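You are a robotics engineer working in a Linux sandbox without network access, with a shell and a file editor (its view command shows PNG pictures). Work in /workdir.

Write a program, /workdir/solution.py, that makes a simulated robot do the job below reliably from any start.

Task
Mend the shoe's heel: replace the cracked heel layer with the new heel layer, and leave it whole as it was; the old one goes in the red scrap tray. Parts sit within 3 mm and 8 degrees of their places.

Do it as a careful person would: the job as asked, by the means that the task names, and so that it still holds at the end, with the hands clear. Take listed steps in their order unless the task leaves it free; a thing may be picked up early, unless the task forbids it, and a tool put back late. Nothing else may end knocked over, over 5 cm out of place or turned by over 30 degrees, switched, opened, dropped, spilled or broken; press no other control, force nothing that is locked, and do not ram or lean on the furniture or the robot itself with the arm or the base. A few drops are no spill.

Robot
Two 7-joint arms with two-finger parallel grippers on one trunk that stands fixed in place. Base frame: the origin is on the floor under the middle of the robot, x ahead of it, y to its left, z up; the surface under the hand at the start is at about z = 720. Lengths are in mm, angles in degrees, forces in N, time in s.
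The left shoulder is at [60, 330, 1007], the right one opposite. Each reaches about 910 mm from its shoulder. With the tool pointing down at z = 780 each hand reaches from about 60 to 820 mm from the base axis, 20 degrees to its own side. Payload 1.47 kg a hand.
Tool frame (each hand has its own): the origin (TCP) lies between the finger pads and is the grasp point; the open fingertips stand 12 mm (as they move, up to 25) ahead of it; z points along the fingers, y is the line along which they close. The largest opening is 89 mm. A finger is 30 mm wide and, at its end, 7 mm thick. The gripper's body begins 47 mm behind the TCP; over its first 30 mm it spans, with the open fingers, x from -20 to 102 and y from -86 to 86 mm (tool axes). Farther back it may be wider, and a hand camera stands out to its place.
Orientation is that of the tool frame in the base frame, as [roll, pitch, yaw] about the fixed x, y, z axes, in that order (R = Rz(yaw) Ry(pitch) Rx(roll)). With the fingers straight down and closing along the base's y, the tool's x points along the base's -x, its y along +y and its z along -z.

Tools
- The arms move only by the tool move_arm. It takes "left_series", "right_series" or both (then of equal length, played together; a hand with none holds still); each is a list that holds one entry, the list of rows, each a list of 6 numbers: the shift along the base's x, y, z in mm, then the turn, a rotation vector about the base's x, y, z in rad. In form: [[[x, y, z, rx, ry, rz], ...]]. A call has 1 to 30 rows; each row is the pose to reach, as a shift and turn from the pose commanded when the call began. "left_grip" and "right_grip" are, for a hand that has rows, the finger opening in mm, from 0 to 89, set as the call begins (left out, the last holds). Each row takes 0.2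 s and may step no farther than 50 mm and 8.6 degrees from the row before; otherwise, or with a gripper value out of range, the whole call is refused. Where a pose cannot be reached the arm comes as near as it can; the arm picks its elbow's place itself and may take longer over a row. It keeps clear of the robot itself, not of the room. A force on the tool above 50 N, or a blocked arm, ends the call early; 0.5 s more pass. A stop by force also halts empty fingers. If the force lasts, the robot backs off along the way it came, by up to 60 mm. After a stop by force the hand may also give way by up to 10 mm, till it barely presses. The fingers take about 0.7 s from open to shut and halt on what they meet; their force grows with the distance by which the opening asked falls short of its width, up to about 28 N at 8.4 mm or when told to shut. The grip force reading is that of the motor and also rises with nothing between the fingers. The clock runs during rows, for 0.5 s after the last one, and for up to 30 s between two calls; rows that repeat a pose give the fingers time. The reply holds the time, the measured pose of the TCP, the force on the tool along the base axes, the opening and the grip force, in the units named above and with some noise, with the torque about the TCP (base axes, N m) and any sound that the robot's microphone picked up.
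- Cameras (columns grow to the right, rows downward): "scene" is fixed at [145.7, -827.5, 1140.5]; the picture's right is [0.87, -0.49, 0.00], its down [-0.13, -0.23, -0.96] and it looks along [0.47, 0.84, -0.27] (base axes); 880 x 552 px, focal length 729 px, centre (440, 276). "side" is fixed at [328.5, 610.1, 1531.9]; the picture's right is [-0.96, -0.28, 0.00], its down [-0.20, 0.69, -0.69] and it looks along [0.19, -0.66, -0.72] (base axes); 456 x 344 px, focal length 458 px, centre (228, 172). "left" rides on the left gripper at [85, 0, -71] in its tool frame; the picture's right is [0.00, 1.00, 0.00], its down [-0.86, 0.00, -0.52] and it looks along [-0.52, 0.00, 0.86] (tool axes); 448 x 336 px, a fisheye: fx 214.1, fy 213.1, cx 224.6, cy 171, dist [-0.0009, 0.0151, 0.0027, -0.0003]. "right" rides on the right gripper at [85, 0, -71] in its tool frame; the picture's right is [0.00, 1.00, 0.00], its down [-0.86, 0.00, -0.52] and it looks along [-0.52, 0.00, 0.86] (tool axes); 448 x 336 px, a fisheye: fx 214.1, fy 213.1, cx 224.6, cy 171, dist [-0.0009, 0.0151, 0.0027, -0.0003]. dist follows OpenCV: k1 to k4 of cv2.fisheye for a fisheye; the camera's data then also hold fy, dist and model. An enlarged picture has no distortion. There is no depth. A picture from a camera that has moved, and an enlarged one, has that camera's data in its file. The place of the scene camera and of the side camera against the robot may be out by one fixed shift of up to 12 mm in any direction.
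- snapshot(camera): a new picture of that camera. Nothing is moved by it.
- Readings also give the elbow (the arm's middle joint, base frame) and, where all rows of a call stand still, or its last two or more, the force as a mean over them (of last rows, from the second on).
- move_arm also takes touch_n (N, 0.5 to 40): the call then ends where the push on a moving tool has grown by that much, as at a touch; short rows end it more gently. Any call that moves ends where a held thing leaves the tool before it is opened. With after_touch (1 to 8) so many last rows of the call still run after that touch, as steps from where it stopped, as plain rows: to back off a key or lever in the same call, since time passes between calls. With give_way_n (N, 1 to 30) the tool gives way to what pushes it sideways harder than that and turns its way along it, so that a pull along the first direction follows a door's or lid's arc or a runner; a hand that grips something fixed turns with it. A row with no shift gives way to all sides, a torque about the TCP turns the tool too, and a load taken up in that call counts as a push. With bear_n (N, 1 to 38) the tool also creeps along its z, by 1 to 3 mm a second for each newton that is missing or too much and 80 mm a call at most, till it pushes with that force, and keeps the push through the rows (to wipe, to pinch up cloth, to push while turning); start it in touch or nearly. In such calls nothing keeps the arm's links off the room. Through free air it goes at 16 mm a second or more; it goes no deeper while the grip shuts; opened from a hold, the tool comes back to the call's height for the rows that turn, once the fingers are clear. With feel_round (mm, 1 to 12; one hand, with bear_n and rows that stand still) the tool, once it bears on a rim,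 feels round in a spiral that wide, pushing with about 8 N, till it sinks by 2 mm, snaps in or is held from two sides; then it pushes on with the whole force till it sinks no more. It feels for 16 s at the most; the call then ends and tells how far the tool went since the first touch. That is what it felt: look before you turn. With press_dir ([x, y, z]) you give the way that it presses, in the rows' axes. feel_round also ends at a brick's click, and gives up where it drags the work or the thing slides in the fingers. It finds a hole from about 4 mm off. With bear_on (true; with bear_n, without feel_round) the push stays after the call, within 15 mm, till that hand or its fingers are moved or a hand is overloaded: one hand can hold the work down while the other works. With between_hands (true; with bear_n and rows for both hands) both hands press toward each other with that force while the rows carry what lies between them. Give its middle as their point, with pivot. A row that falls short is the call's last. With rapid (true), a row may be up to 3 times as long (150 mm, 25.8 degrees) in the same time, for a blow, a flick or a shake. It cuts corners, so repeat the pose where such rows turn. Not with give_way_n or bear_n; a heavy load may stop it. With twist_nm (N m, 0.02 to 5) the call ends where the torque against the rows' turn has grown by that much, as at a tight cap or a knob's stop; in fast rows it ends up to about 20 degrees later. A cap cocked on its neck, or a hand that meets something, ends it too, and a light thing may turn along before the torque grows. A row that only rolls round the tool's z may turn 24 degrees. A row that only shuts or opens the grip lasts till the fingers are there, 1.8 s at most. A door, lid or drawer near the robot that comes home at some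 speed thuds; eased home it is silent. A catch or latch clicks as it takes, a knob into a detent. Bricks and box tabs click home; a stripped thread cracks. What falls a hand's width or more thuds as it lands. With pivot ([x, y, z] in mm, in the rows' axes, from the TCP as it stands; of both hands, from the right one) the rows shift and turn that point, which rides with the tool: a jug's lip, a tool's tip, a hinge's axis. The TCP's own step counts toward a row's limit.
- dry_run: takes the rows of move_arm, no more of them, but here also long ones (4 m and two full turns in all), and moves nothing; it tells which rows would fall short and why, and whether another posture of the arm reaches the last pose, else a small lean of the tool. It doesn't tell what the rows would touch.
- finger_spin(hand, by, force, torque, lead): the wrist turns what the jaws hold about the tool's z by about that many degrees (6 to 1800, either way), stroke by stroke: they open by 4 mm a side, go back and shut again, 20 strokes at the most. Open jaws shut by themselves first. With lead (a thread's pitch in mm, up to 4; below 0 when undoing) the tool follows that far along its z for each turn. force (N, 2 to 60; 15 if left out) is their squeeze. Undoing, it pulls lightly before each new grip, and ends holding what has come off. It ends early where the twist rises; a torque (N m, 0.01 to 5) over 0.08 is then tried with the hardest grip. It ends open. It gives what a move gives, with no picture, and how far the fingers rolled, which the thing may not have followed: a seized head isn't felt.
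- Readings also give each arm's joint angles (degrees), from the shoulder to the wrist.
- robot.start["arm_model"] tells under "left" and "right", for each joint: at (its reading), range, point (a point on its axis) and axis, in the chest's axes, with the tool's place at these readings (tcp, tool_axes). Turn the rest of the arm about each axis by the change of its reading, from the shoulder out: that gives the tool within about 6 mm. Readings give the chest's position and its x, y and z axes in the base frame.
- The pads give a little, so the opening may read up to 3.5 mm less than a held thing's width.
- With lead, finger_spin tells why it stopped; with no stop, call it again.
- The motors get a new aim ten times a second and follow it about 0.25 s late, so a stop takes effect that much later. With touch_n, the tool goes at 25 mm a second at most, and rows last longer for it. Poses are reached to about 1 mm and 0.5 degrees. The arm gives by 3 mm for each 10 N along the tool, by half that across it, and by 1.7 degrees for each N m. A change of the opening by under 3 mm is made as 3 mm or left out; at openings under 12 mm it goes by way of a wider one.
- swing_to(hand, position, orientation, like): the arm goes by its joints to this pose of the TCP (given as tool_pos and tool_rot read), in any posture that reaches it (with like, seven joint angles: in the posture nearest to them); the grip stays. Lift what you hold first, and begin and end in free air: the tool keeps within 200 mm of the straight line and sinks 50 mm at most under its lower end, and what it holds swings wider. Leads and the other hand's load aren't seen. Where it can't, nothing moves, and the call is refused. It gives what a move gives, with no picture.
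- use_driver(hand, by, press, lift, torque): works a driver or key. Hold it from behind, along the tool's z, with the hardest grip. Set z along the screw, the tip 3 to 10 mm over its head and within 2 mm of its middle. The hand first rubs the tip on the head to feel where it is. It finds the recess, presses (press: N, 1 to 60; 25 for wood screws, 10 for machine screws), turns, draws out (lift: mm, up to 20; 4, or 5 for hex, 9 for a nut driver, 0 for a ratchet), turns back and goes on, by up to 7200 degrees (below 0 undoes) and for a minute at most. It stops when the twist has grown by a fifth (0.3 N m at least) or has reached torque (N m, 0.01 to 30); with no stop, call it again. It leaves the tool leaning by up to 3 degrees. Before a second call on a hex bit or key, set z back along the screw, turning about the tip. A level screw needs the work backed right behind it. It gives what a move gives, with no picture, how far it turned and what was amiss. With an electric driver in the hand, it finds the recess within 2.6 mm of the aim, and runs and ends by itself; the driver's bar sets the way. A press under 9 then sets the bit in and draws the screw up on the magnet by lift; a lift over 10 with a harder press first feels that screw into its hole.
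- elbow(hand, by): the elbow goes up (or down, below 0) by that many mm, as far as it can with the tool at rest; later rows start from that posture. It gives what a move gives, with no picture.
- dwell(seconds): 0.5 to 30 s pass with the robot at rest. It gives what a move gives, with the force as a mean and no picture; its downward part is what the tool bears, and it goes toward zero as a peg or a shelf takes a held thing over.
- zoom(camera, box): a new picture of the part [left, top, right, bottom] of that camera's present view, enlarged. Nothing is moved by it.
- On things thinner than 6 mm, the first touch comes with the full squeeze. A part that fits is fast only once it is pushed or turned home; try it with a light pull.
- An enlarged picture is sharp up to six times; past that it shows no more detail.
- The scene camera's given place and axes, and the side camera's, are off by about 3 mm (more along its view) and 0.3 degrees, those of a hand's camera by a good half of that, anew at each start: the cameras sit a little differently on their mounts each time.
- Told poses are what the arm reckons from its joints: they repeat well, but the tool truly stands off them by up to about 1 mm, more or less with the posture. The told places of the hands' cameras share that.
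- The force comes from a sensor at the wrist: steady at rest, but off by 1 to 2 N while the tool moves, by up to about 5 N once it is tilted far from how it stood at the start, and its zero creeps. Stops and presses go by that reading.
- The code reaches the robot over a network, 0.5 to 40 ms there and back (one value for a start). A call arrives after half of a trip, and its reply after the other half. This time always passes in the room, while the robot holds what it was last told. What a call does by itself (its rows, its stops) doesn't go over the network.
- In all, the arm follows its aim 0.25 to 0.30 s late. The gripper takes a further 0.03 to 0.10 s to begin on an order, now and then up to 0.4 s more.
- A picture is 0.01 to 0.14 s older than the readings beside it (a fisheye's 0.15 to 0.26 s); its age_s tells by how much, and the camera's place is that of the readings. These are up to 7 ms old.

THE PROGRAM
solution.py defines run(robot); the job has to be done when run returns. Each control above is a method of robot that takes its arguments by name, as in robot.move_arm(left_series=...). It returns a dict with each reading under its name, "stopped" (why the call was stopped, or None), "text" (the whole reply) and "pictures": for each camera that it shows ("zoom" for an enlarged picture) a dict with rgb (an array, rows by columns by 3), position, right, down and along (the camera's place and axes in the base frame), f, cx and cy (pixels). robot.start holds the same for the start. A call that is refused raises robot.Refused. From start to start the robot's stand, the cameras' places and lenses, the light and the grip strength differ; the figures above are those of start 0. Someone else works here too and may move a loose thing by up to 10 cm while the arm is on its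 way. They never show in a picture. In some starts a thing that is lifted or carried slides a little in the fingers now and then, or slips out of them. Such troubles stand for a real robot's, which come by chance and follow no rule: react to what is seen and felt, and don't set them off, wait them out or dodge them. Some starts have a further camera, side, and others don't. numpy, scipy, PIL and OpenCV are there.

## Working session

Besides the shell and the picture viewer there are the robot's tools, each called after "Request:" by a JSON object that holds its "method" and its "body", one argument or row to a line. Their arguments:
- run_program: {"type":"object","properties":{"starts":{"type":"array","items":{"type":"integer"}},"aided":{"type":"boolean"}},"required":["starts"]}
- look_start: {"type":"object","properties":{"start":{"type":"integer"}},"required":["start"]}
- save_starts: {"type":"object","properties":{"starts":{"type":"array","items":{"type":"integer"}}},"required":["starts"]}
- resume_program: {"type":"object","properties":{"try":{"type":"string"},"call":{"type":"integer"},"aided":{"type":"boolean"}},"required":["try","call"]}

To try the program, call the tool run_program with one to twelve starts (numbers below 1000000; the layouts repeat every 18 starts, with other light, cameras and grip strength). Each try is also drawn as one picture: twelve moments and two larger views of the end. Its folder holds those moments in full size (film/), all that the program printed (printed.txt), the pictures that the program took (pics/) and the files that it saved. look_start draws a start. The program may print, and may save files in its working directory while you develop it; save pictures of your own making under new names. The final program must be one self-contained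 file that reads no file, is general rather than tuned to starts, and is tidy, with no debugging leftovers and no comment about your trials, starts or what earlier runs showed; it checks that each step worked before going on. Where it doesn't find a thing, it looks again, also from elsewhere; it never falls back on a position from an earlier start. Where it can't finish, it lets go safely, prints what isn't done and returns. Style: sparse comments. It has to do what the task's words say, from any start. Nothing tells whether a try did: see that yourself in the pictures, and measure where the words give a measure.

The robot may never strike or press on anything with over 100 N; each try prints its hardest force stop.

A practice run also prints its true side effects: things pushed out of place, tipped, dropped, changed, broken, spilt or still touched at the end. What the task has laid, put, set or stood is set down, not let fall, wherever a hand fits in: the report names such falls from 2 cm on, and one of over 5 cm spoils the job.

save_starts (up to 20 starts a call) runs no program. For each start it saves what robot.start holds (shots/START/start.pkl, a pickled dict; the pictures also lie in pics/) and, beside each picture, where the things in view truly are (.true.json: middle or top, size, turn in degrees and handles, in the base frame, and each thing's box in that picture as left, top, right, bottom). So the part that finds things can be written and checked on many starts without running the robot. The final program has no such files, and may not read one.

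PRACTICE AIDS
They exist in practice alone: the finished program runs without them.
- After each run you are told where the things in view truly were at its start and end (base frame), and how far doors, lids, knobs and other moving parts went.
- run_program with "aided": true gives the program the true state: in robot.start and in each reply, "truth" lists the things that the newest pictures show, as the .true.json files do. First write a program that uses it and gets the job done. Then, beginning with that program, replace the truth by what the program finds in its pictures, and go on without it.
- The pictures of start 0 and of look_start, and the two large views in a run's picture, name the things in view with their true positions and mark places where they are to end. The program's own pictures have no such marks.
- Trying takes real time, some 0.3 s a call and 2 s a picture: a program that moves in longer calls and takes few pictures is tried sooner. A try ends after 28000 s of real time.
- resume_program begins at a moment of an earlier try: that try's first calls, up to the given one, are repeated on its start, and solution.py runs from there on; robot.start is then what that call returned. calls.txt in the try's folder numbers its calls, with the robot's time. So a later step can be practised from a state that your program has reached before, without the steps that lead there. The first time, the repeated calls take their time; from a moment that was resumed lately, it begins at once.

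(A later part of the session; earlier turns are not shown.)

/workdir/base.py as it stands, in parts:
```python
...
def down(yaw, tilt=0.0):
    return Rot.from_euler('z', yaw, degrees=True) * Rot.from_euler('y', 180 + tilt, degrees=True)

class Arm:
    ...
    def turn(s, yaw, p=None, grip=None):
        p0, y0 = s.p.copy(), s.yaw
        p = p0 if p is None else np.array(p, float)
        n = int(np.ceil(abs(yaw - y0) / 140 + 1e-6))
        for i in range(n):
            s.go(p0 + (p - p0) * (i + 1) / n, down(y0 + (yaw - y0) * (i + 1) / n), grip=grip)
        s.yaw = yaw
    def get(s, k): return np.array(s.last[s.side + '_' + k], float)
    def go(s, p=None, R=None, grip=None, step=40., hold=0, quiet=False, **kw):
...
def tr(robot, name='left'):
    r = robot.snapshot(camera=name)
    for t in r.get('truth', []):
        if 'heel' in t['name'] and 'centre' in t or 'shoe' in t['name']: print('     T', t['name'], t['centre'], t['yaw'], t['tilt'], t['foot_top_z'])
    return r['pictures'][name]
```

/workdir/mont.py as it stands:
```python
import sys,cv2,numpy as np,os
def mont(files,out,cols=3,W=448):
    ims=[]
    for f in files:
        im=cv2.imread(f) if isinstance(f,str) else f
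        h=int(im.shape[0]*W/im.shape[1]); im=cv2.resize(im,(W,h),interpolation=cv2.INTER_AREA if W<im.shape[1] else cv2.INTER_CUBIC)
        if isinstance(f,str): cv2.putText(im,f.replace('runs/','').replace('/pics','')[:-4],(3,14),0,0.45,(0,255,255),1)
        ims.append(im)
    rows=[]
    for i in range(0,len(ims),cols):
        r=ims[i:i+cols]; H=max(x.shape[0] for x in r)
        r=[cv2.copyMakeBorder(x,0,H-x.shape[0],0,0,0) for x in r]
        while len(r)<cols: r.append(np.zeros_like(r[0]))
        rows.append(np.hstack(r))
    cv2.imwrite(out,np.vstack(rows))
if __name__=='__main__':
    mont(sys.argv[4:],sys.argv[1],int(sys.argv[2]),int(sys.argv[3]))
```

Request:
{"method": "run_program", "body": {
  "starts": [0],
  "aided": true
}}

```text
start 0: the program ran to its end; ended at 90 s after 91 calls; force stops 0; side effects: none; picture: runs/005_start0/film.png
truly, at the start (base frame, mm): new heel layer middle [490.0, 201.0, 741.0], turned -82.0 degrees; black rubber heel cap middle [510.0, 68.0, 864.0], turned -90.0 degrees; cracked heel layer middle [510.0, 68.0, 854.0], turned -90.0 degrees; heel scrap top [460.0, -240.0, 734.0], turned -90.0 degrees; brown shoe on its stand middle [510.0, -20.0, 797.0], turned -90.0 degrees; red scrap tray middle [460.0, -240.0, 744.0], turned -90.0 degrees; green work board middle [460.0, 0.0, 728.0], turned -90.0 degrees
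truly, at the end (base frame, mm): new heel layer middle [510.0, 68.0, 854.0], turned -91.0 degrees; black rubber heel cap middle [511.0, 66.0, 869.0], turned -90.0 degrees; cracked heel layer middle [460.0, -240.0, 738.0], turned -90.0 degrees; heel scrap top [460.0, -240.0, 734.0], turned -90.0 degrees; red scrap tray middle [460.0, -240.0, 744.0], turned -90.0 degrees; brown shoe on its stand middle [510.0, -20.0, 797.0], turned -90.0 degrees; green work board middle [460.0, 0.0, 728.0], turned -90.0 degrees; cream brush cup middle [660.0, -370.0, 768.0], turned -90.0 degrees; steel dish for used swabs middle [650.0, -500.0, 729.0], turned -2.0 degrees; white wipe middle [823.0, 108.0, 749.0], its own corners [[815.0, 186.0, 746.0], [757.0, 43.0, 720.0], [871.0, 21.0, 720.0], [840.0, 180.0, 744.0]], 58% lying open; yellow tape roll middle [830.0, 152.0, 735.0], turned -50.0 degrees; pale blue toothbrush middle [765.0, 291.0, 727.0], turned 95.0 degrees; sponge middle [800.0, -410.0, 736.0]
 27.6 None []
go [510.5  68.  886. ] -> [511.6  67.4 888.9] [-179.8   -0.1   89.9] F [-1.6  1.3  6.9] T [0.08 0.1  0.02] w 58.1 27.6 None []
go [510.5  68.  884.5] -> [511.6  67.3 888.6] [-179.9    0.    89.9] F [-0.9  0.5  7.5] T [0.09 0.03 0.01] w 58.1 27.3 None []
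go [510.5  68.  883. ] -> [511.3  67.1 887.8] [-179.9    0.    89.9] F [-1.   0.7  8.7] T [0.05 0.09 0.01] w 58.1 28.1 None []
go [510.5  68.  881.5] -> [511.4  67.1 887.7] [-179.9    0.1   89.9] F [-2.6  2.  11.7] T [0.03 0.1  0.  ] w 58.1 27.4 None []
go [510.5  68.  880. ] -> [511.4  67.1 887.7] [-179.9    0.2   89.9] F [-4.   2.8 15.1] T [ 0.03  0.15 -0.01] w 58.1 27.6 None []
go [510.5  68.  878.5] -> [511.5  67.1 887.7] [-179.9    0.2   89.9] F [-4.9  3.5 16.9] T [ 0.    0.17 -0.01] w 58.1 27.7 None []
go [510.5  68.  877. ] -> [511.5  67.  887.7] [180.    0.3  89.9] F [-5.7  4.  18.6] T [-0.02  0.2  -0.02] w 58.1 27.9 None []
go [510.5  68.  875.5] -> [511.6  67.  887.6] [180.    0.5  89.9] F [-7.3  5.1 21.8] T [-0.07  0.23 -0.03] w 58.1 28.0 None []
go [510.5  68.  874. ] -> [511.7  66.9 887.4] [180.    0.5  89.8] F [-7.9  5.7 23.2] T [-0.11  0.26 -0.06] w 58.1 28.1 None []
go [510.5  68.  872.5] -> [512.   66.5 883.4] [180.    0.5  89.8] F [-6.5  4.  19.8] T [-0.09  0.21 -0.06] w 58.1 28.3 None []
go [510.5  68.  871. ] -> [512.   66.4 883.4] [179.9   0.5  89.8] F [-5.9  2.8 20.6] T [-0.02  0.21 -0.03] w 58.1 28.4 None []
go [510.5  68.  869.5] -> [512.2  66.4 883.4] [179.9   0.6  89.8] F [-6.9  3.2 22.6] T [-0.04  0.21 -0.03] w 58.1 27.1 None []
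     T new heel layer [510.0, 68.0, 854.0] -91.0 0 [850.0, 859.0]
     T black rubber heel cap [511.0, 65.0, 869.0] -90.0 1 [864.0, 875.0]
     T cracked heel layer [460.0, -240.0, 738.0] -90.0 0 [734.0, 743.0]
     T brown shoe on its stand [510.0, -20.0, 797.0] -90.0 0 [730.0, 864.0]
go [510.5  68.  882. ] -> [511.6  66.9 883.5] [-179.9    0.3   89.9] F [ 1.8 -1.3  2.5] T [-0.11  0.08  0.02] w 58.1 28.3 None []
go [510.5  68.  882. ] -> [510.9  67.2 881.4] [-179.9    0.3   89.9] F [0.2 0.2 0.2] T [-0.03  0.04  0.  ] w 72.0 0.0 None []
go [510.  68. 950.] -> [510.3  67.9 949.5] [-179.9    0.3   89.9] F [ 0.5 -0.3 -0.2] T [ 0.04  0.08 -0.01] w 72.0 0.0 None []
     T new heel layer [510.0, 68.0, 854.0] -91.0 0 [850.0, 859.0]
     T black rubber heel cap [511.0, 66.0, 869.0] -90.0 0 [864.0, 875.0]
     T cracked heel layer [460.0, -240.0, 738.0] -90.0 0 [734.0, 743.0]
     T brown shoe on its stand [510.0, -20.0, 797.0] -90.0 0 [730.0, 864.0]
```

```bash
cd /workdir; D=$(ls -d runs/* | tail -1); grep -v "brown shoe" $D/printed.txt | head -75 | cut -c1-170; python3 mont.py m.png 4 400 $D/pics/*zoom.png
```

```text
go [ 434.4  113.  1036.6] -> [ 434.9  112.2 1036.8] [-180.     0.1  -45. ] F [0.1 0.  0.3] T [ 0.    0.02 -0.01] w 72.0 0.1 None []
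go [510.  68. 950.] -> [510.2  68.1 950.1] [-179.7    0.1   90. ] F [ 0.  -0.1  0.3] T [ 0.    0.01 -0.01] w 72.0 0.0 None []
go [510.5  68.  883. ] -> [510.8  68.1 883.2] [-179.7    0.1   89.8] F [ 0.3 -0.3  0. ] T [0.03 0.04 0.  ] w 72.0 0.1 None []
go [510.5  68.  883. ] -> [510.7  68.7 882.7] [179.8   0.3  89.9] F [ 3.  -0.4 -0.1] T [0.01 0.03 0.  ] w 58.1 27.3 None []
go [510.5  68.  900. ] -> [510.5  68.3 899.9] [179.9   0.3  89.8] F [ 0.1  0.2 -0.2] T [-0.04  0.02  0.  ] w 58.1 28.8 None ['heard: pop']
go [400. 180. 900.] -> [400.  180.1 900. ] [-179.8    0.    89.9] F [ 0.3 -0.1 -0.2] T [0.01 0.05 0.  ] w 58.1 27.4 None []
go [400. 180. 765.] -> [399.9 180.1 765.8] [-179.9    0.    89.9] F [ 0.1  0.8 -0.4] T [-0.13  0.01  0.  ] w 58.1 28.2 None []
go [400. 180. 745.] -> [399.7 180.  753.4] [-179.8    0.    89.9] F [ 0.1 -0.1  0.8] T [0.   0.02 0.  ] w 58.1 27.8 stopped in row 8 (left hand): the force on the tool ch
go [399.7 180.  753.4] -> [399.7 180.  753.4] [-179.8    0.    89.9] F [0.3 0.  0.5] T [-0.01  0.05 -0.01] w 72.5 0.0 None []
go [400. 180. 850.] -> [400.  180.2 850.1] [-180.     0.1   89.9] F [-0.1  0.2  0.3] T [-0.02 -0.02  0.01] w 72.5 0.0 None []
     T new heel layer [490.0, 201.0, 741.0] -82.0 0 [737.0, 746.0]
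     T black rubber heel cap [399.0, 179.0, 735.0] -90.0 0 [730.0, 740.0]
     T cracked heel layer [510.0, 68.0, 854.0] -90.0 0 [850.0, 859.0]
go [420. 260. 900.] -> [420.1 260.7 900.2] [-179.9    0.1   89.9] F [0.2 0.3 0.1] T [-0.04  0.03 -0.01] w 72.5 0.1 None []
go [510.  68. 950.] -> [510.2  67.5 950.4] [-180.    -0.2   89.9] F [0.  0.1 0.1] T [-0.01  0.    0.01] w 72.0 0.0 None []
go [510.   68.  873.5] -> [509.7  67.9 873.3] [-180.    0.   90.] F [-0.1  0.  -0.4] T [-0.01 -0.01  0.  ] w 72.0 0.1 None []
go [510.   68.  873.5] -> [509.7  68.1 873.5] [-180.    0.   90.] F [0.  0.1 0.1] T [ 0.01 -0.01 -0.01] w 58.1 27.8 None []
go [510.  68. 876.] -> [509.9  67.5 876.1] [-180.    0.   90.] F [ 0.1  0.8 -0.4] T [0.04 0.   0.  ] w 58.1 27.5 None []
go [510.   68.  878.5] -> [510.2  67.6 878.4] [-180.    0.   90.] F [-0.1 -0.2 -0.5] T [0.02 0.   0.  ] w 58.1 28.2 None []
go [510.  68. 881.] -> [510.   67.7 881.2] [-180.    0.   90.] F [ 0.1  0.  -0.4] T [0.   0.02 0.  ] w 58.1 28.2 None []
go [510.   68.  883.5] -> [510.   67.7 883.3] [-180.    0.   90.] F [-0.2 -0.1 -0.5] T [ 0.01 -0.04  0.  ] w 58.1 28.1 None []
go [510.  68. 886.] -> [509.8  67.4 886.3] [-180.    0.   90.] F [-0.2  0.1 -0.2] T [-0.01 -0.03  0.  ] w 58.1 28.0 None []
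go [510.   68.  888.5] -> [509.9  67.7 888.8] [-180.    0.   90.] F [ 0.  -0.1 -0.3] T [ 0.02  0.01 -0.01] w 58.1 27.8 None []
go [510.  68. 891.] -> [509.9  67.7 890.9] [-180.    0.   90.] F [ 0.  -0.1 -0.1] T [0.02 0.   0.  ] w 58.1 27.6 None []
go [510.   68.  893.5] -> [509.8  67.5 894. ] [-180.    0.   90.] F [-0.1  0.2 -0.5] T [-0.02 -0.01  0.  ] w 58.1 28.4 None []
     T new heel layer [490.0, 201.0, 741.0] -82.0 0 [737.0, 746.0]
     T black rubber heel cap [399.0, 179.0, 735.0] -90.0 0 [730.0, 740.0]
     T cracked heel layer [510.0, 67.0, 875.0] -90.0 0 [870.0, 879.0]
go [510.  68. 920.] -> [510.   68.  920.5] [-180.     0.    90.1] F [-0.3  0.1  0.4] T [-0.02 -0.05  0.  ] w 58.1 28.2 None []
go [ 460. -240.  920.] -> [ 459.8 -241.3  920.2] [-180.    0.   90.] F [ 0.  -0.2  0. ] T [ 0.04  0.   -0.01] w 58.1 27.6 None []
go [ 460. -240.  775.] -> [ 460.1 -240.3  775.1] [179.9   0.   90. ] F [-0.1  0.  -0.2] T [ 0.01 -0.02  0.  ] w 58.1 28.2 None []
go [ 460. -240.  750.] -> [ 460.3 -239.7  757.2] [-180.    0.   90.] F [-0.2 -0.4  0.1] T [ 0.04 -0.02  0.01] w 58.1 27.7 stopped in row 11 (right hand): the force on the
go [ 460.3 -239.7  757.2] -> [ 459.9 -240.7  757.5] [-180.    0.   90.] F [-0.4 -0.2 -0.2] T [ 0.03 -0.07  0.  ] w 66.5 0.1 None []
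go [ 460. -240.  900.] -> [ 459.8 -240.8  900.4] [-180.    0.   90.] F [ 0.  -0.3 -0.3] T [ 0.06  0.   -0.01] w 66.5 0.0 None []
     T new heel layer [490.0, 201.0, 741.0] -82.0 0 [737.0, 746.0]
     T black rubber heel cap [399.0, 179.0, 735.0] -90.0 0 [730.0, 740.0]
     T cracked heel layer [460.0, -240.0, 738.0] -90.0 0 [734.0, 743.0]
go [510. 100. 940.] -> [509.5 100.8 940.1] [-179.8    0.1   89.9] F [ 0.3  0.2 -0.2] T [-0.03  0.05  0.  ] w 72.5 0.1 None []
     T new heel layer [490.0, 201.0, 741.0] -82.0 0 [737.0, 746.0]
     T black rubber heel cap [399.0, 179.0, 735.0] -90.0 0 [730.0, 740.0]
     T cracked heel layer [460.0, -240.0, 738.0] -90.0 0 [734.0, 743.0]
go [490. 201. 900.] -> [490.4 200.9 899.5] [-179.8   -0.1   97.8] F [0.3 0.1 0.4] T [-0.01  0.05  0.  ] w 72.5 0.0 None []
go [490. 201. 759.] -> [490.  200.5 758.6] [-179.7   -0.1   97.8] F [0.6 0.1 0.5] T [-0.02  0.09  0.  ] w 72.5 0.1 None []
     T new heel layer [490.0, 201.0, 741.0] -82.0 0 [737.0, 746.0]
     T black rubber heel cap [399.0, 179.0, 735.0] -90.0 0 [730.0, 740.0]
     T cracked heel layer [460.0, -240.0, 738.0] -90.0 0 [734.0, 743.0]
go [490. 201. 759.] -> [489.6 200.4 758.5] [-179.8   -0.1   97.8] F [ 0.   0.2 -0.1] T [-0.04  0.02  0.  ] w 58.1 27.3 None []
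go [490. 201. 900.] -> [490.3 200.7 899.7] [-179.7   -0.1   97.8] F [ 0.1 -0.1 -0.2] T [0.01 0.01 0.  ] w 58.1 28.0 None []
go [510.3  68.  900. ] -> [510.8  67.5 899.4] [-179.9    0.    89.9] F [ 0.5  0.2 -0.4] T [-0.03  0.07  0.  ] w 58.1 28.0 None []
     T new heel layer [510.0, 68.0, 882.0] -91.0 1 [877.0, 888.0]
     T black rubber heel cap [399.0, 179.0, 735.0] -90.0 0 [730.0, 740.0]
     T cracked heel layer [460.0, -240.0, 738.0] -90.0 0 [734.0, 743.0]
go [510.3  68.  888. ] -> [510.7  67.4 887.7] [180.    0.1  89.9] F [0.3 0.1 0.1] T [-0.02  0.06  0.  ] w 58.1 27.9 None []
go [510.3  68.  886.2] -> [510.2  67.3 885.9] [-179.9    0.    89.9] F [0.5 0.1 0. ] T [-0.02  0.08  0.  ] w 58.1 28.1 None []
go [510.3  68.  884.5] -> [510.4  67.1 883.9] [-179.9    0.1   89.9] F [ 0.5  0.  -0.2] T [-0.02  0.06  0.  ] w 58.1 27.9 None []
go [510.3  68.  882.8] -> [510.5  67.3 881.8] [-179.9    0.1   89.9] F [ 0.2 -0.1  0. ] T [0.   0.03 0.01] w 58.1 27.7 None []
go [510.3  68.  881. ] -> [510.5  67.3 880.7] [-179.9    0.1   89.9] F [ 0.6  0.1 -0.1] T [-0.03  0.05  0.01] w 58.1 27.9 None []
go [510.3  68.  879.2] -> [510.6  67.2 878.5] [-179.9    0.    89.9] F [0.6 0.2 0.1] T [-0.02  0.09  0.  ] w 58.1 27.3 None []
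go [510.3  68.  877.5] -> [510.5  67.2 877.1] [-179.9    0.    89.9] F [ 0.7  0.  -0.1] T [-0.01  0.1   0.  ] w 58.1 28.0 None []
go [510.3  68.  875.8] -> [510.5  67.2 874.7] [-179.9    0.    89.9] F [ 0.4 -0.2 -0.1] T [0.   0.02 0.  ] w 58.1 28.4 None []
go [510.3  68.  874. ] -> [510.4  67.2 873.6] [-179.9    0.1   89.9] F [ 0.4  0.1 -0.1] T [-0.04  0.01  0.  ] w 58.1 27.6 None []
go [510.3  68.  872.2] -> [510.6  67.3 871.6] [180.    0.1  89.9] F [ 0.9 -0.2  0.3] T [-0.02  0.01  0.  ] w 58.1 27.5 None []
go [510.3  68.  870.5] -> [510.9  67.1 871.5] [179.9   0.2  89.9] F [-0.9  0.9  3.8] T [-0.11 -0.05  0.  ] w 58.1 28.3 None []
go [510.3  68.  868.8] -> [510.8  67.  871.3] [179.8   0.3  89.9] F [-2.2  0.3  6.6] T [-0.09 -0.01  0.03] w 58.1 27.9 None []
     T new heel layer [510.0, 68.0, 855.0] -91.0 0 [850.0, 859.0]
     T black rubber heel cap [399.0, 179.0, 735.0] -90.0 0 [730.0, 740.0]
     T cracked heel layer [460.0, -240.0, 738.0] -90.0 0 [734.0, 743.0]
go [510.3  68.  868.8] -> [510.7  67.1 871.4] [179.8   0.3  89.9] F [0.1 0.  0.2] T [-0.01  0.01  0.  ] w 72.5 0.0 None []
go [510.  68. 900.] -> [509.9  67.6 898.5] [-179.8    0.1   89.9] F [ 0.2  0.1 -0.2] T [-0.02  0.04  0.  ] w 72.5 0.0 None []
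     T new heel layer [510.0, 68.0, 854.0] -91.0 0 [850.0, 859.0]
     T black rubber heel cap [399.0, 179.0, 735.0] -90.0 0 [730.0, 740.0]
     T cracked heel layer [460.0, -240.0, 738.0] -90.0 0 [734.0, 743.0]
go [400. 180. 900.] -> [399.8 180.3 898.9] [180.    0.2  89.8] F [0.6 0.5 0.2] T [-0.06  0.1  -0.01] w 72.5 0.0 None []
go [400.  180.  753.5] -> [399.9 180.1 752.6] [-179.6    0.    89.9] F [ 0.4 -0.4 -0.1] T [0.05 0.06 0.  ] w 72.5 0.2 None []
go [400.  180.  753.5] -> [400.3 180.1 753.1] [-179.7    0.    89.9] F [0.7 0.  1.4] T [ 0.04  0.01 -0.01] w 55.9 27.8 None []
```

View /workdir/m.png

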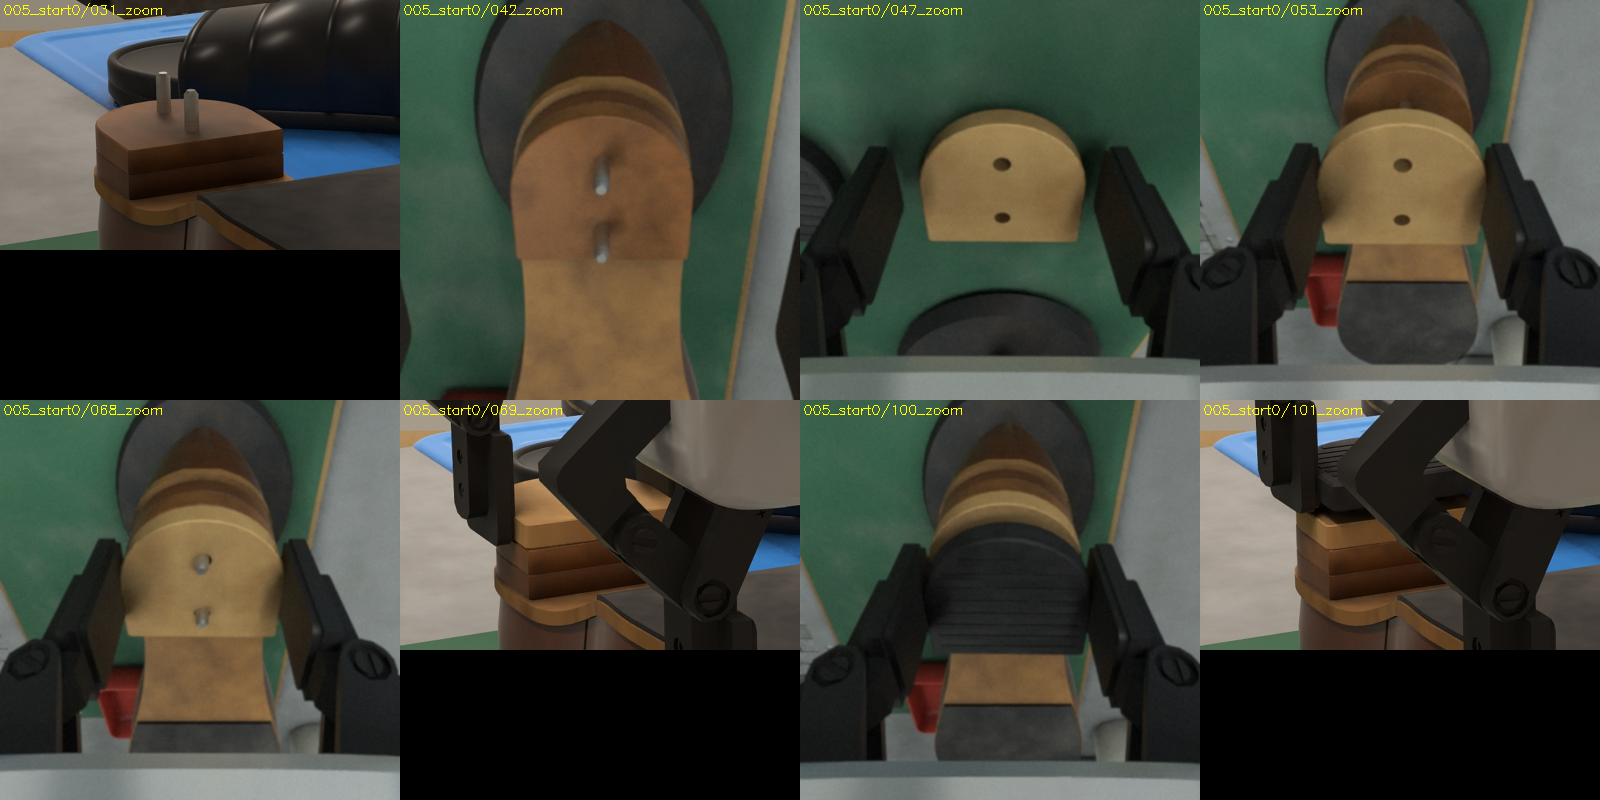

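```bash
cd /workdir; sed -n 62,80p runs/005_start0/calls.txt; 
cat base.py > solution.py; cat >> solution.py <<'E'
def run(robot):
    L = Arm(robot,'left'); R = Arm(robot,'right')
    R.go([400,-250,1000],quiet=True)
    def servo(t,n=3,q=True):
        for i in range(n):
            L.go(L.p+np.array(t)-L.get('tool_pos'),quiet=True)
            if not q: print('  servo',L.get('tool_pos')-t)
    for t in ([510.7,69,895],[510.7,69,892],[511.7,69,892],[510.7,68,892]):
        servo(t,4,False)
    tr(robot)
    for dx,dy in ((0,0),(0,0.7),(0,1.4),(0,2.1),(0,-0.7),(0,-1.4),(0.7,0),(1.4,0),(-0.7,0),(-1.4,0),(-2.1,0)):
        t=np.array([510.7+dx,69+dy,893]); servo(t,1)
        t[2]=891.5; servo(t,1); t[2]=890; servo(t,1); p0=L.get('tool_pos')
        L.go(L.p-[0,0,12],touch_n=2.5,step=1,quiet=True)
        print('off',dx,dy,'from',p0,'to',L.get('tool_pos'),L.get('ft_force'),[l for l in L.last['text'].split('\n') if 'heard' in l])
        L.go(L.p+[0,0,12],step=2,quiet=True); print('   up',[l for l in L.last['text'].split('\n') if 'heard' in l])
    tr(robot)
E
```

```text
62 67.0 s snapshot
63 68.4 s move_arm
64 69.8 s move_arm
65 71.4 s move_arm
66 72.8 s move_arm
67 74.3 s move_arm
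68 74.3 s snapshot
69 75.1 s move_arm
70 75.9 s move_arm
71 76.7 s move_arm
72 77.4 s move_arm
73 78.2 s move_arm
74 79.0 s move_arm
75 79.8 s move_arm
76 80.5 s move_arm
77 81.3 s move_arm
78 82.1 s move_arm
79 82.9 s move_arm
80 83.6 s move_arm
```

Request:
{"method": "resume_program", "body": {
  "try": "005_start0",
  "call": 68,
  "aided": true
}}

```text
start 0: the program ran to its end; ended at 150 s after 74 calls; force stops 0; side effects: heel top is still touched; picture: runs/006_start0/film.png
truly, at the start (base frame, mm): new heel layer middle [490.0, 201.0, 741.0], turned -82.0 degrees; black rubber heel cap middle [510.0, 68.0, 864.0], turned -90.0 degrees; cracked heel layer middle [510.0, 68.0, 854.0], turned -90.0 degrees; heel scrap top [460.0, -240.0, 734.0], turned -90.0 degrees; brown shoe on its stand middle [510.0, -20.0, 797.0], turned -90.0 degrees; red scrap tray middle [460.0, -240.0, 744.0], turned -90.0 degrees; green work board middle [460.0, 0.0, 728.0], turned -90.0 degrees
truly, at the end (base frame, mm): new heel layer middle [510.0, 68.0, 854.0], turned -91.0 degrees; black rubber heel cap middle [507.0, 68.0, 882.0], turned -90.0 degrees; cracked heel layer middle [460.0, -240.0, 738.0], turned -90.0 degrees; heel scrap top [460.0, -240.0, 734.0], turned -90.0 degrees; brown shoe on its stand middle [510.0, -20.0, 797.0], turned -90.0 degrees; green work board middle [460.0, 0.0, 728.0], turned -90.0 degrees; red scrap tray middle [460.0, -240.0, 744.0], turned -90.0 degrees; white wipe middle [823.0, 108.0, 749.0], its own corners [[815.0, 186.0, 746.0], [757.0, 43.0, 720.0], [871.0, 21.0, 720.0], [840.0, 180.0, 744.0]], 58% lying open; yellow tape roll middle [830.0, 152.0, 735.0], turned -50.0 degrees; cream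 brush cup middle [660.0, -370.0, 768.0], turned -90.0 degrees; pale blue toothbrush middle [765.0, 291.0, 727.0], turned 95.0 degrees; yellow hand brush middle [870.0, 262.0, 732.0], turned -73.0 degrees; steel dish for used swabs middle [650.0, -500.0, 729.0], turned -2.0 degrees
  servo [ 0.  -0.3  0.4]
  servo [ 0.   0.  -0.9]
  servo [0.  0.2 0.9]
  servo [ 0.  -0.2 -0.2]
  servo [-0.1 -0.3 -0.7]
  servo [0.4 0.8 0.3]
  servo [-0.2 -0.4  0.3]
  servo [-0.1 -0.2  0.3]
  servo [0.4 0.5 0. ]
  servo [-0.2 -0.4 -0.3]
  servo [-0.1 -0.3 -0.3]
  servo [0.2 0.3 0.7]
  servo [-0.1 -0.7 -1.1]
  servo [0.3 0.6 1. ]
  servo [-0.7  0.  -0.4]
  servo [ 0.6  0.3 -0.3]
     T new heel layer [510.0, 68.0, 854.0] -91.0 0 [850.0, 859.0]
     T black rubber heel cap [510.0, 67.0, 873.0] -90.0 3 [867.0, 879.0]
     T cracked heel layer [460.0, -240.0, 738.0] -90.0 0 [734.0, 743.0]
     T brown shoe on its stand [510.0, -20.0, 797.0] -90.0 0 [730.0, 864.0]
off 0 0 from [510.7  68.4 889.8] to [510.9  68.6 888.8] [0.1 0.3 0.4] []
   up []
off 0 0.7 from [510.3  69.1 889.6] to [510.5  69.5 885.1] [0.  0.5 0.5] []
   up []
off 0 1.4 from [510.1  70.7 890.1] to [510.6  70.3 887.3] [0.6 0.3 0.6] []
   up []
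off 0 2.1 from [510.3  71.8 890.7] to [510.6  71.8 888.5] [0.2 0.2 1. ] []
   up []
off 0 -0.7 from [510.1  68.3 890. ] to [510.2  68.1 888.8] [0.5 0.4 0.5] []
   up []
off 0 -1.4 from [511.2  67.9 890.9] to [511.   67.7 888.8] [0.4 0.3 0.8] []
   up []
off 0.7 0 from [511.8  69.  891.1] to [511.8  69.  888.6] [0.  0.  0.1] []
   up []
off 1.4 0 from [512.1  69.  889.7] to [512.   69.1 888.7] [0.1 0.  0.3] []
   up []
off -0.7 0 from [508.8  68.8 889.3] to [510.4  69.2 887.1] [1.2 0.5 0.2] []
   up []
off -1.4 0 from [509.6  69.3 890.2] to [509.5  69.  888.6] [0.4 0.1 0.4] []
   up []
off -2.1 0 from [508.5  68.8 890.4] to [508.8  69.2 888.7] [ 0.1 -0.3  0.5] []
   up []
     T new heel layer [510.0, 68.0, 854.0] -91.0 0 [850.0, 859.0]
     T black rubber heel cap [507.0, 68.0, 882.0] -90.0 2 [876.0, 888.0]
     T cracked heel layer [460.0, -240.0, 738.0] -90.0 0 [734.0, 743.0]
     T brown shoe on its stand [510.0, -20.0, 797.0] -90.0 0 [730.0, 864.0]
```

```bash
cd /workdir; grep -v "brown shoe" runs/005_start0/printed.txt | sed -n 74,88p | cut -c1-170; python3 mont.py m.png 3 560 runs/005_start0/pics/$(ls runs/005_start0/pics | grep left.png | tail -3 | head -1) runs/006_start0/pics/*left.png; ls runs/006_start0/pics runs/006_start0/film
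```

```text
go [400.  180.  753.5] -> [399.9 180.1 752.6] [-179.6    0.    89.9] F [ 0.4 -0.4 -0.1] T [0.05 0.06 0.  ] w 72.5 0.2 None []
go [400.  180.  753.5] -> [400.3 180.1 753.1] [-179.7    0.    89.9] F [0.7 0.  1.4] T [ 0.04  0.01 -0.01] w 55.9 27.8 None []
go [400. 180. 900.] -> [400.2 180.1 899.8] [-179.8    0.    89.9] F [ 0.3 -0.1  0.2] T [0.   0.04 0.  ] w 55.9 27.8 None []
go [510.5  68.  900. ] -> [510.7  67.7 898.9] [-179.7    0.    89.9] F [ 0.2  0.3 -0.4] T [-0.05  0.03  0.  ] w 57.6 28.1 None []
     T new heel layer [510.0, 68.0, 854.0] -91.0 0 [850.0, 859.0]
     T black rubber heel cap [510.0, 66.0, 880.0] -90.0 3 [874.0, 887.0]
     T cracked heel layer [460.0, -240.0, 738.0] -90.0 0 [734.0, 743.0]
go [510.5  68.  892. ] -> [511.1  67.4 891.5] [-179.7    0.    89.9] F [0.5 0.2 0.1] T [-0.03  0.07 -0.01] w 58.1 28.0 None []
go [510.5  68.  890.5] -> [511.2  67.4 889.5] [-179.7    0.    89.9] F [-0.2 -0.2 -0.5] T [ 0.02 -0.04  0.  ] w 58.1 27.8 None []
go [510.5  68.  889. ] -> [511.6  67.3 889. ] [-179.8    0.    89.9] F [ 0.4 -0.1  1.3] T [ 0.    0.02 -0.01] w 58.1 27.8 None []
go [510.5  68.  887.5] -> [511.4  67.4 889. ] [-179.9    0.    89.8] F [ 0.8 -0.2  3.4] T [ 0.01  0.01 -0.02] w 58.1 27.6 None []
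go [510.5  68.  886. ] -> [511.6  67.4 888.9] [-179.8   -0.1   89.9] F [-1.6  1.3  6.9] T [0.08 0.1  0.02] w 58.1 27.6 None []
go [510.5  68.  884.5] -> [511.6  67.3 888.6] [-179.9    0.    89.9] F [-0.9  0.5  7.5] T [0.09 0.03 0.01] w 58.1 27.3 None []
go [510.5  68.  883. ] -> [511.3  67.1 887.8] [-179.9    0.    89.9] F [-1.   0.7  8.7] T [0.05 0.09 0.01] w 58.1 28.1 None []
go [510.5  68.  881.5] -> [511.4  67.1 887.7] [-179.9    0.1   89.9] F [-2.6  2.  11.7] T [0.03 0.1  0.  ] w 58.1 27.4 None []
runs/006_start0/film:
00_0s.png
01_14s.png
02_30s.png
03_43s.png
04_55s.png
05_66s.png
06_83s.png
07_94s.png
08_105s.png
09_117s.png
10_139s.png
11_150s.png

runs/006_start0/pics:
081_left.json
081_left.png
102_left.json
102_left.png
167_left.json
167_left.png
```

View /workdir/m.png

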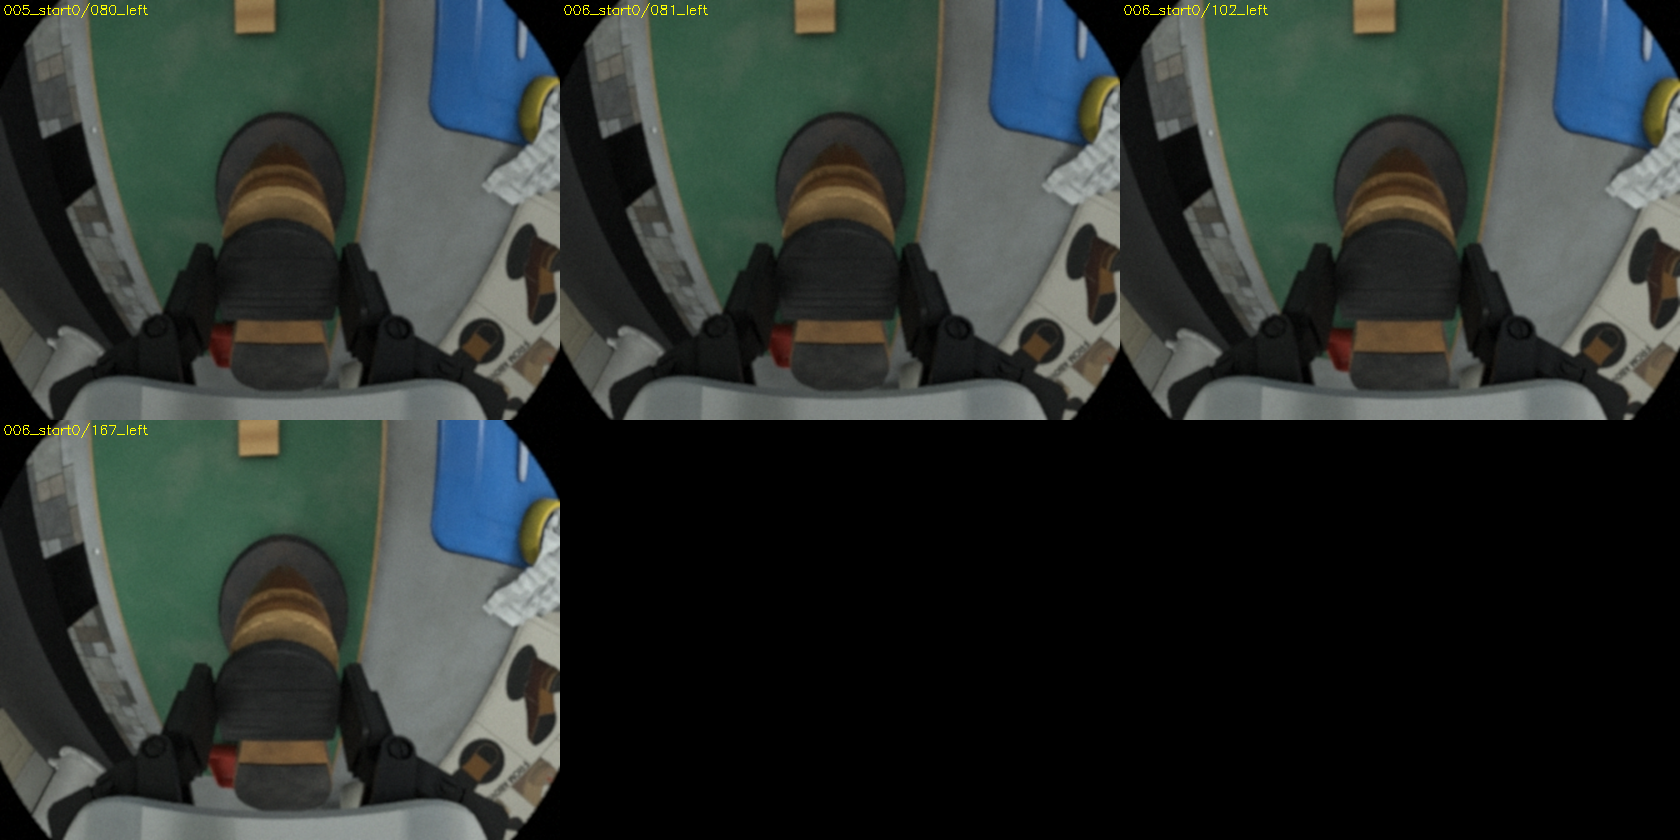

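```bash
cd /workdir; 
cat base.py > solution.py; cat >> solution.py <<'E'
def run(robot):
    L = Arm(robot,'left')
    snd=lambda:[l for l in L.last['text'].split('\n') if not l.startswith(('left','right','chest','time'))]
    L.turn(270,[510.7,64,950],grip=66)
    L.go([510.7,64,883])
    L.go(grip=45,hold=3)
    p=L.get('tool_pos'); print(p)
    L.go([p[0],p[1],895],step=2)
    def cap():
        r=robot.dwell(seconds=0.5)
        return [(t['centre'],t['yaw'],t['tilt']) for t in r['truth'] if 'cap' in t['name']]
    for dx,dy,da in ((0,0,0),(0,0.8,0),(0,1.4,0),(0,2.0,0),(0,-0.8,0),(0,-1.4,0),(0,-2,0),(0.8,0,0),(1.4,0,0),(-0.8,0,0),(-1.4,0,0),(0,0,2),(0,0,4)):
        L.go(p+[dx,dy,9],down(270+da),quiet=True); p0=L.get('tool_pos')
        L.go(L.p-[0,0,25],touch_n=10,step=1,quiet=True)
        print('off',dx,dy,da,'from',p0-p,'to',L.get('tool_pos')-p,L.get('ft_force'),[s for s in snd() if 'heard' in s])
        L.p=np.r_[p[:2]+[dx,dy],L.p[2]]
        L.go(p+[dx,dy,12],step=2,quiet=True); print('      up',snd())
    tr(robot)
    for dx,dy,da in ((0,2.5,0),(-2,-2,0),(2,0,2)):
        L.go(p+[dx,dy,9],down(270+da),quiet=True); p0=L.get('tool_pos')
        L.go(L.p-[0,0,25],touch_n=2,step=1,quiet=True)
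        p1=L.p.copy()
        L.go(hold=1,bear_n=12,feel_round=4,quiet=True)
        print('feel',dx,dy,da,'from',p0-p,'to',L.get('tool_pos')-p,L.get('ft_force'),L.last['stopped'],snd(),L.last['time'])
        tr(robot)
        L.p=L.get('tool_pos')
        L.go(L.p+[0,0,12],step=2,quiet=True); print('      up',snd(),L.get('tool_pos')-p)
    tr(robot)
E
```

```text
(no output)
```

Request:
{"method": "run_program", "body": {
  "starts": [0],
  "aided": true
}}

```text
start 0: the program ran to its end; ended at 137 s after 61 calls; force stops 0; side effects: heel top is still touched; picture: runs/007_start0/film.png
truly, at the start (base frame, mm): new heel layer middle [490.0, 201.0, 741.0], turned -82.0 degrees; black rubber heel cap middle [510.0, 68.0, 864.0], turned -90.0 degrees; cracked heel layer middle [510.0, 68.0, 854.0], turned -90.0 degrees; heel scrap top [460.0, -240.0, 734.0], turned -90.0 degrees; brown shoe on its stand middle [510.0, -20.0, 797.0], turned -90.0 degrees; red scrap tray middle [460.0, -240.0, 744.0], turned -90.0 degrees; green work board middle [460.0, 0.0, 728.0], turned -90.0 degrees
truly, at the end (base frame, mm): new heel layer middle [490.0, 201.0, 741.0], turned -82.0 degrees; black rubber heel cap middle [509.0, 71.0, 876.0], turned -90.0 degrees; cracked heel layer middle [509.0, 70.0, 854.0], turned -90.0 degrees; heel scrap top [460.0, -240.0, 734.0], turned -90.0 degrees; brown shoe on its stand middle [509.0, -17.0, 797.0], turned -89.0 degrees; green work board middle [460.0, 0.0, 728.0], turned -90.0 degrees; red scrap tray middle [460.0, -240.0, 744.0], turned -90.0 degrees; white wipe middle [823.0, 108.0, 749.0], its own corners [[815.0, 186.0, 746.0], [757.0, 43.0, 720.0], [871.0, 21.0, 720.0], [840.0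, 180.0, 744.0]], 58% lying open; yellow tape roll middle [830.0, 152.0, 735.0], turned -50.0 degrees; pale blue toothbrush middle [765.0, 291.0, 727.0], turned 95.0 degrees; yellow hand brush middle [870.0, 262.0, 732.0], turned -73.0 degrees
 T new heel layer [490.0, 201.0, 741.0] -82.0 0 [737.0, 746.0]
     T black rubber heel cap [509.0, 68.0, 876.0] -86.0 0 [871.0, 881.0]
     T cracked heel layer [510.0, 68.0, 854.0] -90.0 0 [850.0, 859.0]
     T brown shoe on its stand [510.0, -20.0, 797.0] -90.0 0 [730.0, 864.0]
feel 0 2.5 0 from [-0.2  2.6  9.1] to [-0.4 -0.2 -0.2] [0.7 0.3 0.8] stopped in row 2 (left hand): it sank and bears again, or is held from two sides; the commanded pose is now the measured one ['the left tool went since the first touch: [-0.4, -2.5, -5.3]', 'heard: snap', 'stopped in row 2 (left hand): it sank and bears again, or is held from two sides; the commanded pose is now the measured one'] 101.8
     T new heel layer [490.0, 201.0, 741.0] -82.0 0 [737.0, 746.0]
     T black rubber heel cap [510.0, 68.0, 864.0] -90.0 0 [859.0, 869.0]
     T cracked heel layer [510.0, 68.0, 854.0] -90.0 0 [850.0, 859.0]
     T brown shoe on its stand [510.0, -19.0, 797.0] -90.0 0 [730.0, 864.0]
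      up [] [-2.3  0.4 -0.1]
feel -2 -2 0 from [-2.3  0.5 -0.1] to [-1.8  1.7 -3.7] [-6.2  0.6 14.1] None ['the left tool went since the first touch: [0.4, 1.2, -3.5]'] 123.0
     T new heel layer [490.0, 201.0, 741.0] -82.0 0 [737.0, 746.0]
     T black rubber heel cap [508.0, 70.0, 864.0] -90.0 0 [859.0, 869.0]
     T cracked heel layer [509.0, 70.0, 855.0] -89.0 0 [850.0, 859.0]
     T brown shoe on its stand [509.0, -17.0, 797.0] -89.0 0 [730.0, 864.0]
      up ['heard: pop'] [-1.6  2.1  0.3]
feel 2 0 2 from [-0.9  1.9  0.1] to [-1.9  1.7 -3.5] [-0.2 -0.6  0.4] stopped in row 2 (left hand): it sank and bears again, or is held from two sides; the commanded pose is now the measured one ['the left tool went since the first touch: [-1.1, -0.1, -3.5]', 'heard: snap', 'stopped in row 2 (left hand): it sank and bears again, or is held from two sides; the commanded pose is now the measured one'] 134.7
     T new heel layer [490.0, 201.0, 741.0] -82.0 0 [737.0, 746.0]
     T black rubber heel cap [508.0, 70.0, 864.0] -90.0 0 [859.0, 870.0]
     T cracked heel layer [509.0, 70.0, 855.0] -90.0 0 [850.0, 859.0]
     T brown shoe on its stand [509.0, -17.0, 797.0] -89.0 0 [730.0, 864.0]
      up ['heard: pop'] [-1.3  2.1  8.2]
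     T new heel layer [490.0, 201.0, 741.0] -82.0 0 [737.0, 746.0]
     T black rubber heel cap [509.0, 71.0, 876.0] -90.0 0 [871.0, 881.0]
     T cracked heel layer [509.0, 70.0, 854.0] -90.0 0 [850.0, 859.0]
     T brown shoe on its stand [509.0, -17.0, 797.0] -89.0 0 [730.0, 864.0]
```

```bash
cd /workdir; D=$(ls -d runs/* | tail -1); grep -v "brown shoe\|T new\|T crack" $D/printed.txt | cut -c1-400 | head -36
```

```text
go [ 434.8  111.  1036.6] -> [ 435.3  111.  1036.4] [-180.     0.1  -44.9] F [0.1 0.1 0.3] T [-0.02  0.02 -0.01] w 66.0 0.1 None []
go [510.7  64.  950. ] -> [510.7  63.8 950.3] [-179.8    0.    90.1] F [0.2 0.3 0.1] T [-0.04  0.05  0.  ] w 66.0 0.0 None []
go [510.7  64.  883. ] -> [510.9  64.  883.8] [-179.9    0.    89.9] F [ 0.3 -0.2  0.3] T [0.02 0.05 0.  ] w 66.0 0.1 None []
go [510.7  64.  883. ] -> [510.7  64.7 882.8] [-180.     0.    89.9] F [1.2 0.1 0.3] T [ 0.01 -0.03  0.01] w 58.1 28.3 None []
[510.7  64.7 882.8]
go [510.7  64.7 895. ] -> [510.4  65.7 895.2] [-179.8    0.    89.9] F [ 0.2  0.1 -0.4] T [-0.01  0.03  0.  ] w 58.1 28.0 None ['heard: pop']
off 0 0 0 from [0.1 0.6 8.9] to [ 0.7 -0.3  1.2] [0.2 0.2 0.8] []
      up []
off 0 0.8 0 from [-0.2  0.3  8.3] to [0.4 0.2 1.1] [ 0.2 -0.4  1.3] []
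      up []
off 0 1.4 0 from [-0.1  1.1  9.1] to [0.3 0.2 1.1] [0.4 0.1 1.2] []
      up []
off 0 2.0 0 from [-0.5  2.3  8.6] to [-0.5  2.3  5.1] [0.2 0.5 0.9] []
      up []
off 0 -0.8 0 from [-0.1 -0.9  9. ] to [ 0.4 -0.5  1.2] [0.3 0.5 0.4] []
      up []
off 0 -1.4 0 from [-0.3 -1.7  9.1] to [ 0.  -1.7  5.2] [-0.3  0.3  0.4] []
      up []
off 0 -2 0 from [ 0.  -1.7  8.6] to [ 0.2 -1.5  5.3] [0.5 0.  0.8] []
      up []
off 0.8 0 0 from [0.8 0.5 8.3] to [ 0.6 -0.2  1.1] [0.5 0.2 0.8] []
      up []
off 1.4 0 0 from [ 1.3 -0.3  9.1] to [ 0.8 -0.2  3.9] [-0.3  0.4 -0.1] []
      up []
off -0.8 0 0 from [-0.8 -0.5  9.4] to [-0.3 -0.2  1.2] [ 3.7 -1.2  0. ] []
      up []
off -1.4 0 0 from [-1.9  0.6  8.3] to [-1.7  0.5  5.2] [0.1 0.2 0.3] []
      up []
off 0 0 2 from [-0.5 -0.1  8.8] to [ 0.3 -0.2  1.2] [1.  0.2 1.5] []
      up []
off 0 0 4 from [-0.4  0.1  9. ] to [ 0.1 -0.1  4.3] [0.5 0.2 0.8] []
      up []
     T black rubber heel cap [509.0, 68.0, 876.0] -86.0 0 [871.0, 881.0]
feel 0 2.5 0 from [-0.2  2.6  9.1] to [-0.4 -0.2 -0.2] [0.7 0.3 0.8] stopped in row 2 (left hand): it sank and bears again, or is held from two sides; the commanded pose is now the measured one ['the left tool went since the first touch: [-0.4, -2.5, -5.3]', 'heard: snap', 'stopped in row 2 (left hand): it sank and bears again, or is held from two sides; the commanded pose is now the measured one'
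     T black rubber heel cap [510.0, 68.0, 864.0] -90.0 0 [859.0, 869.0]
      up [] [-2.3  0.4 -0.1]
```

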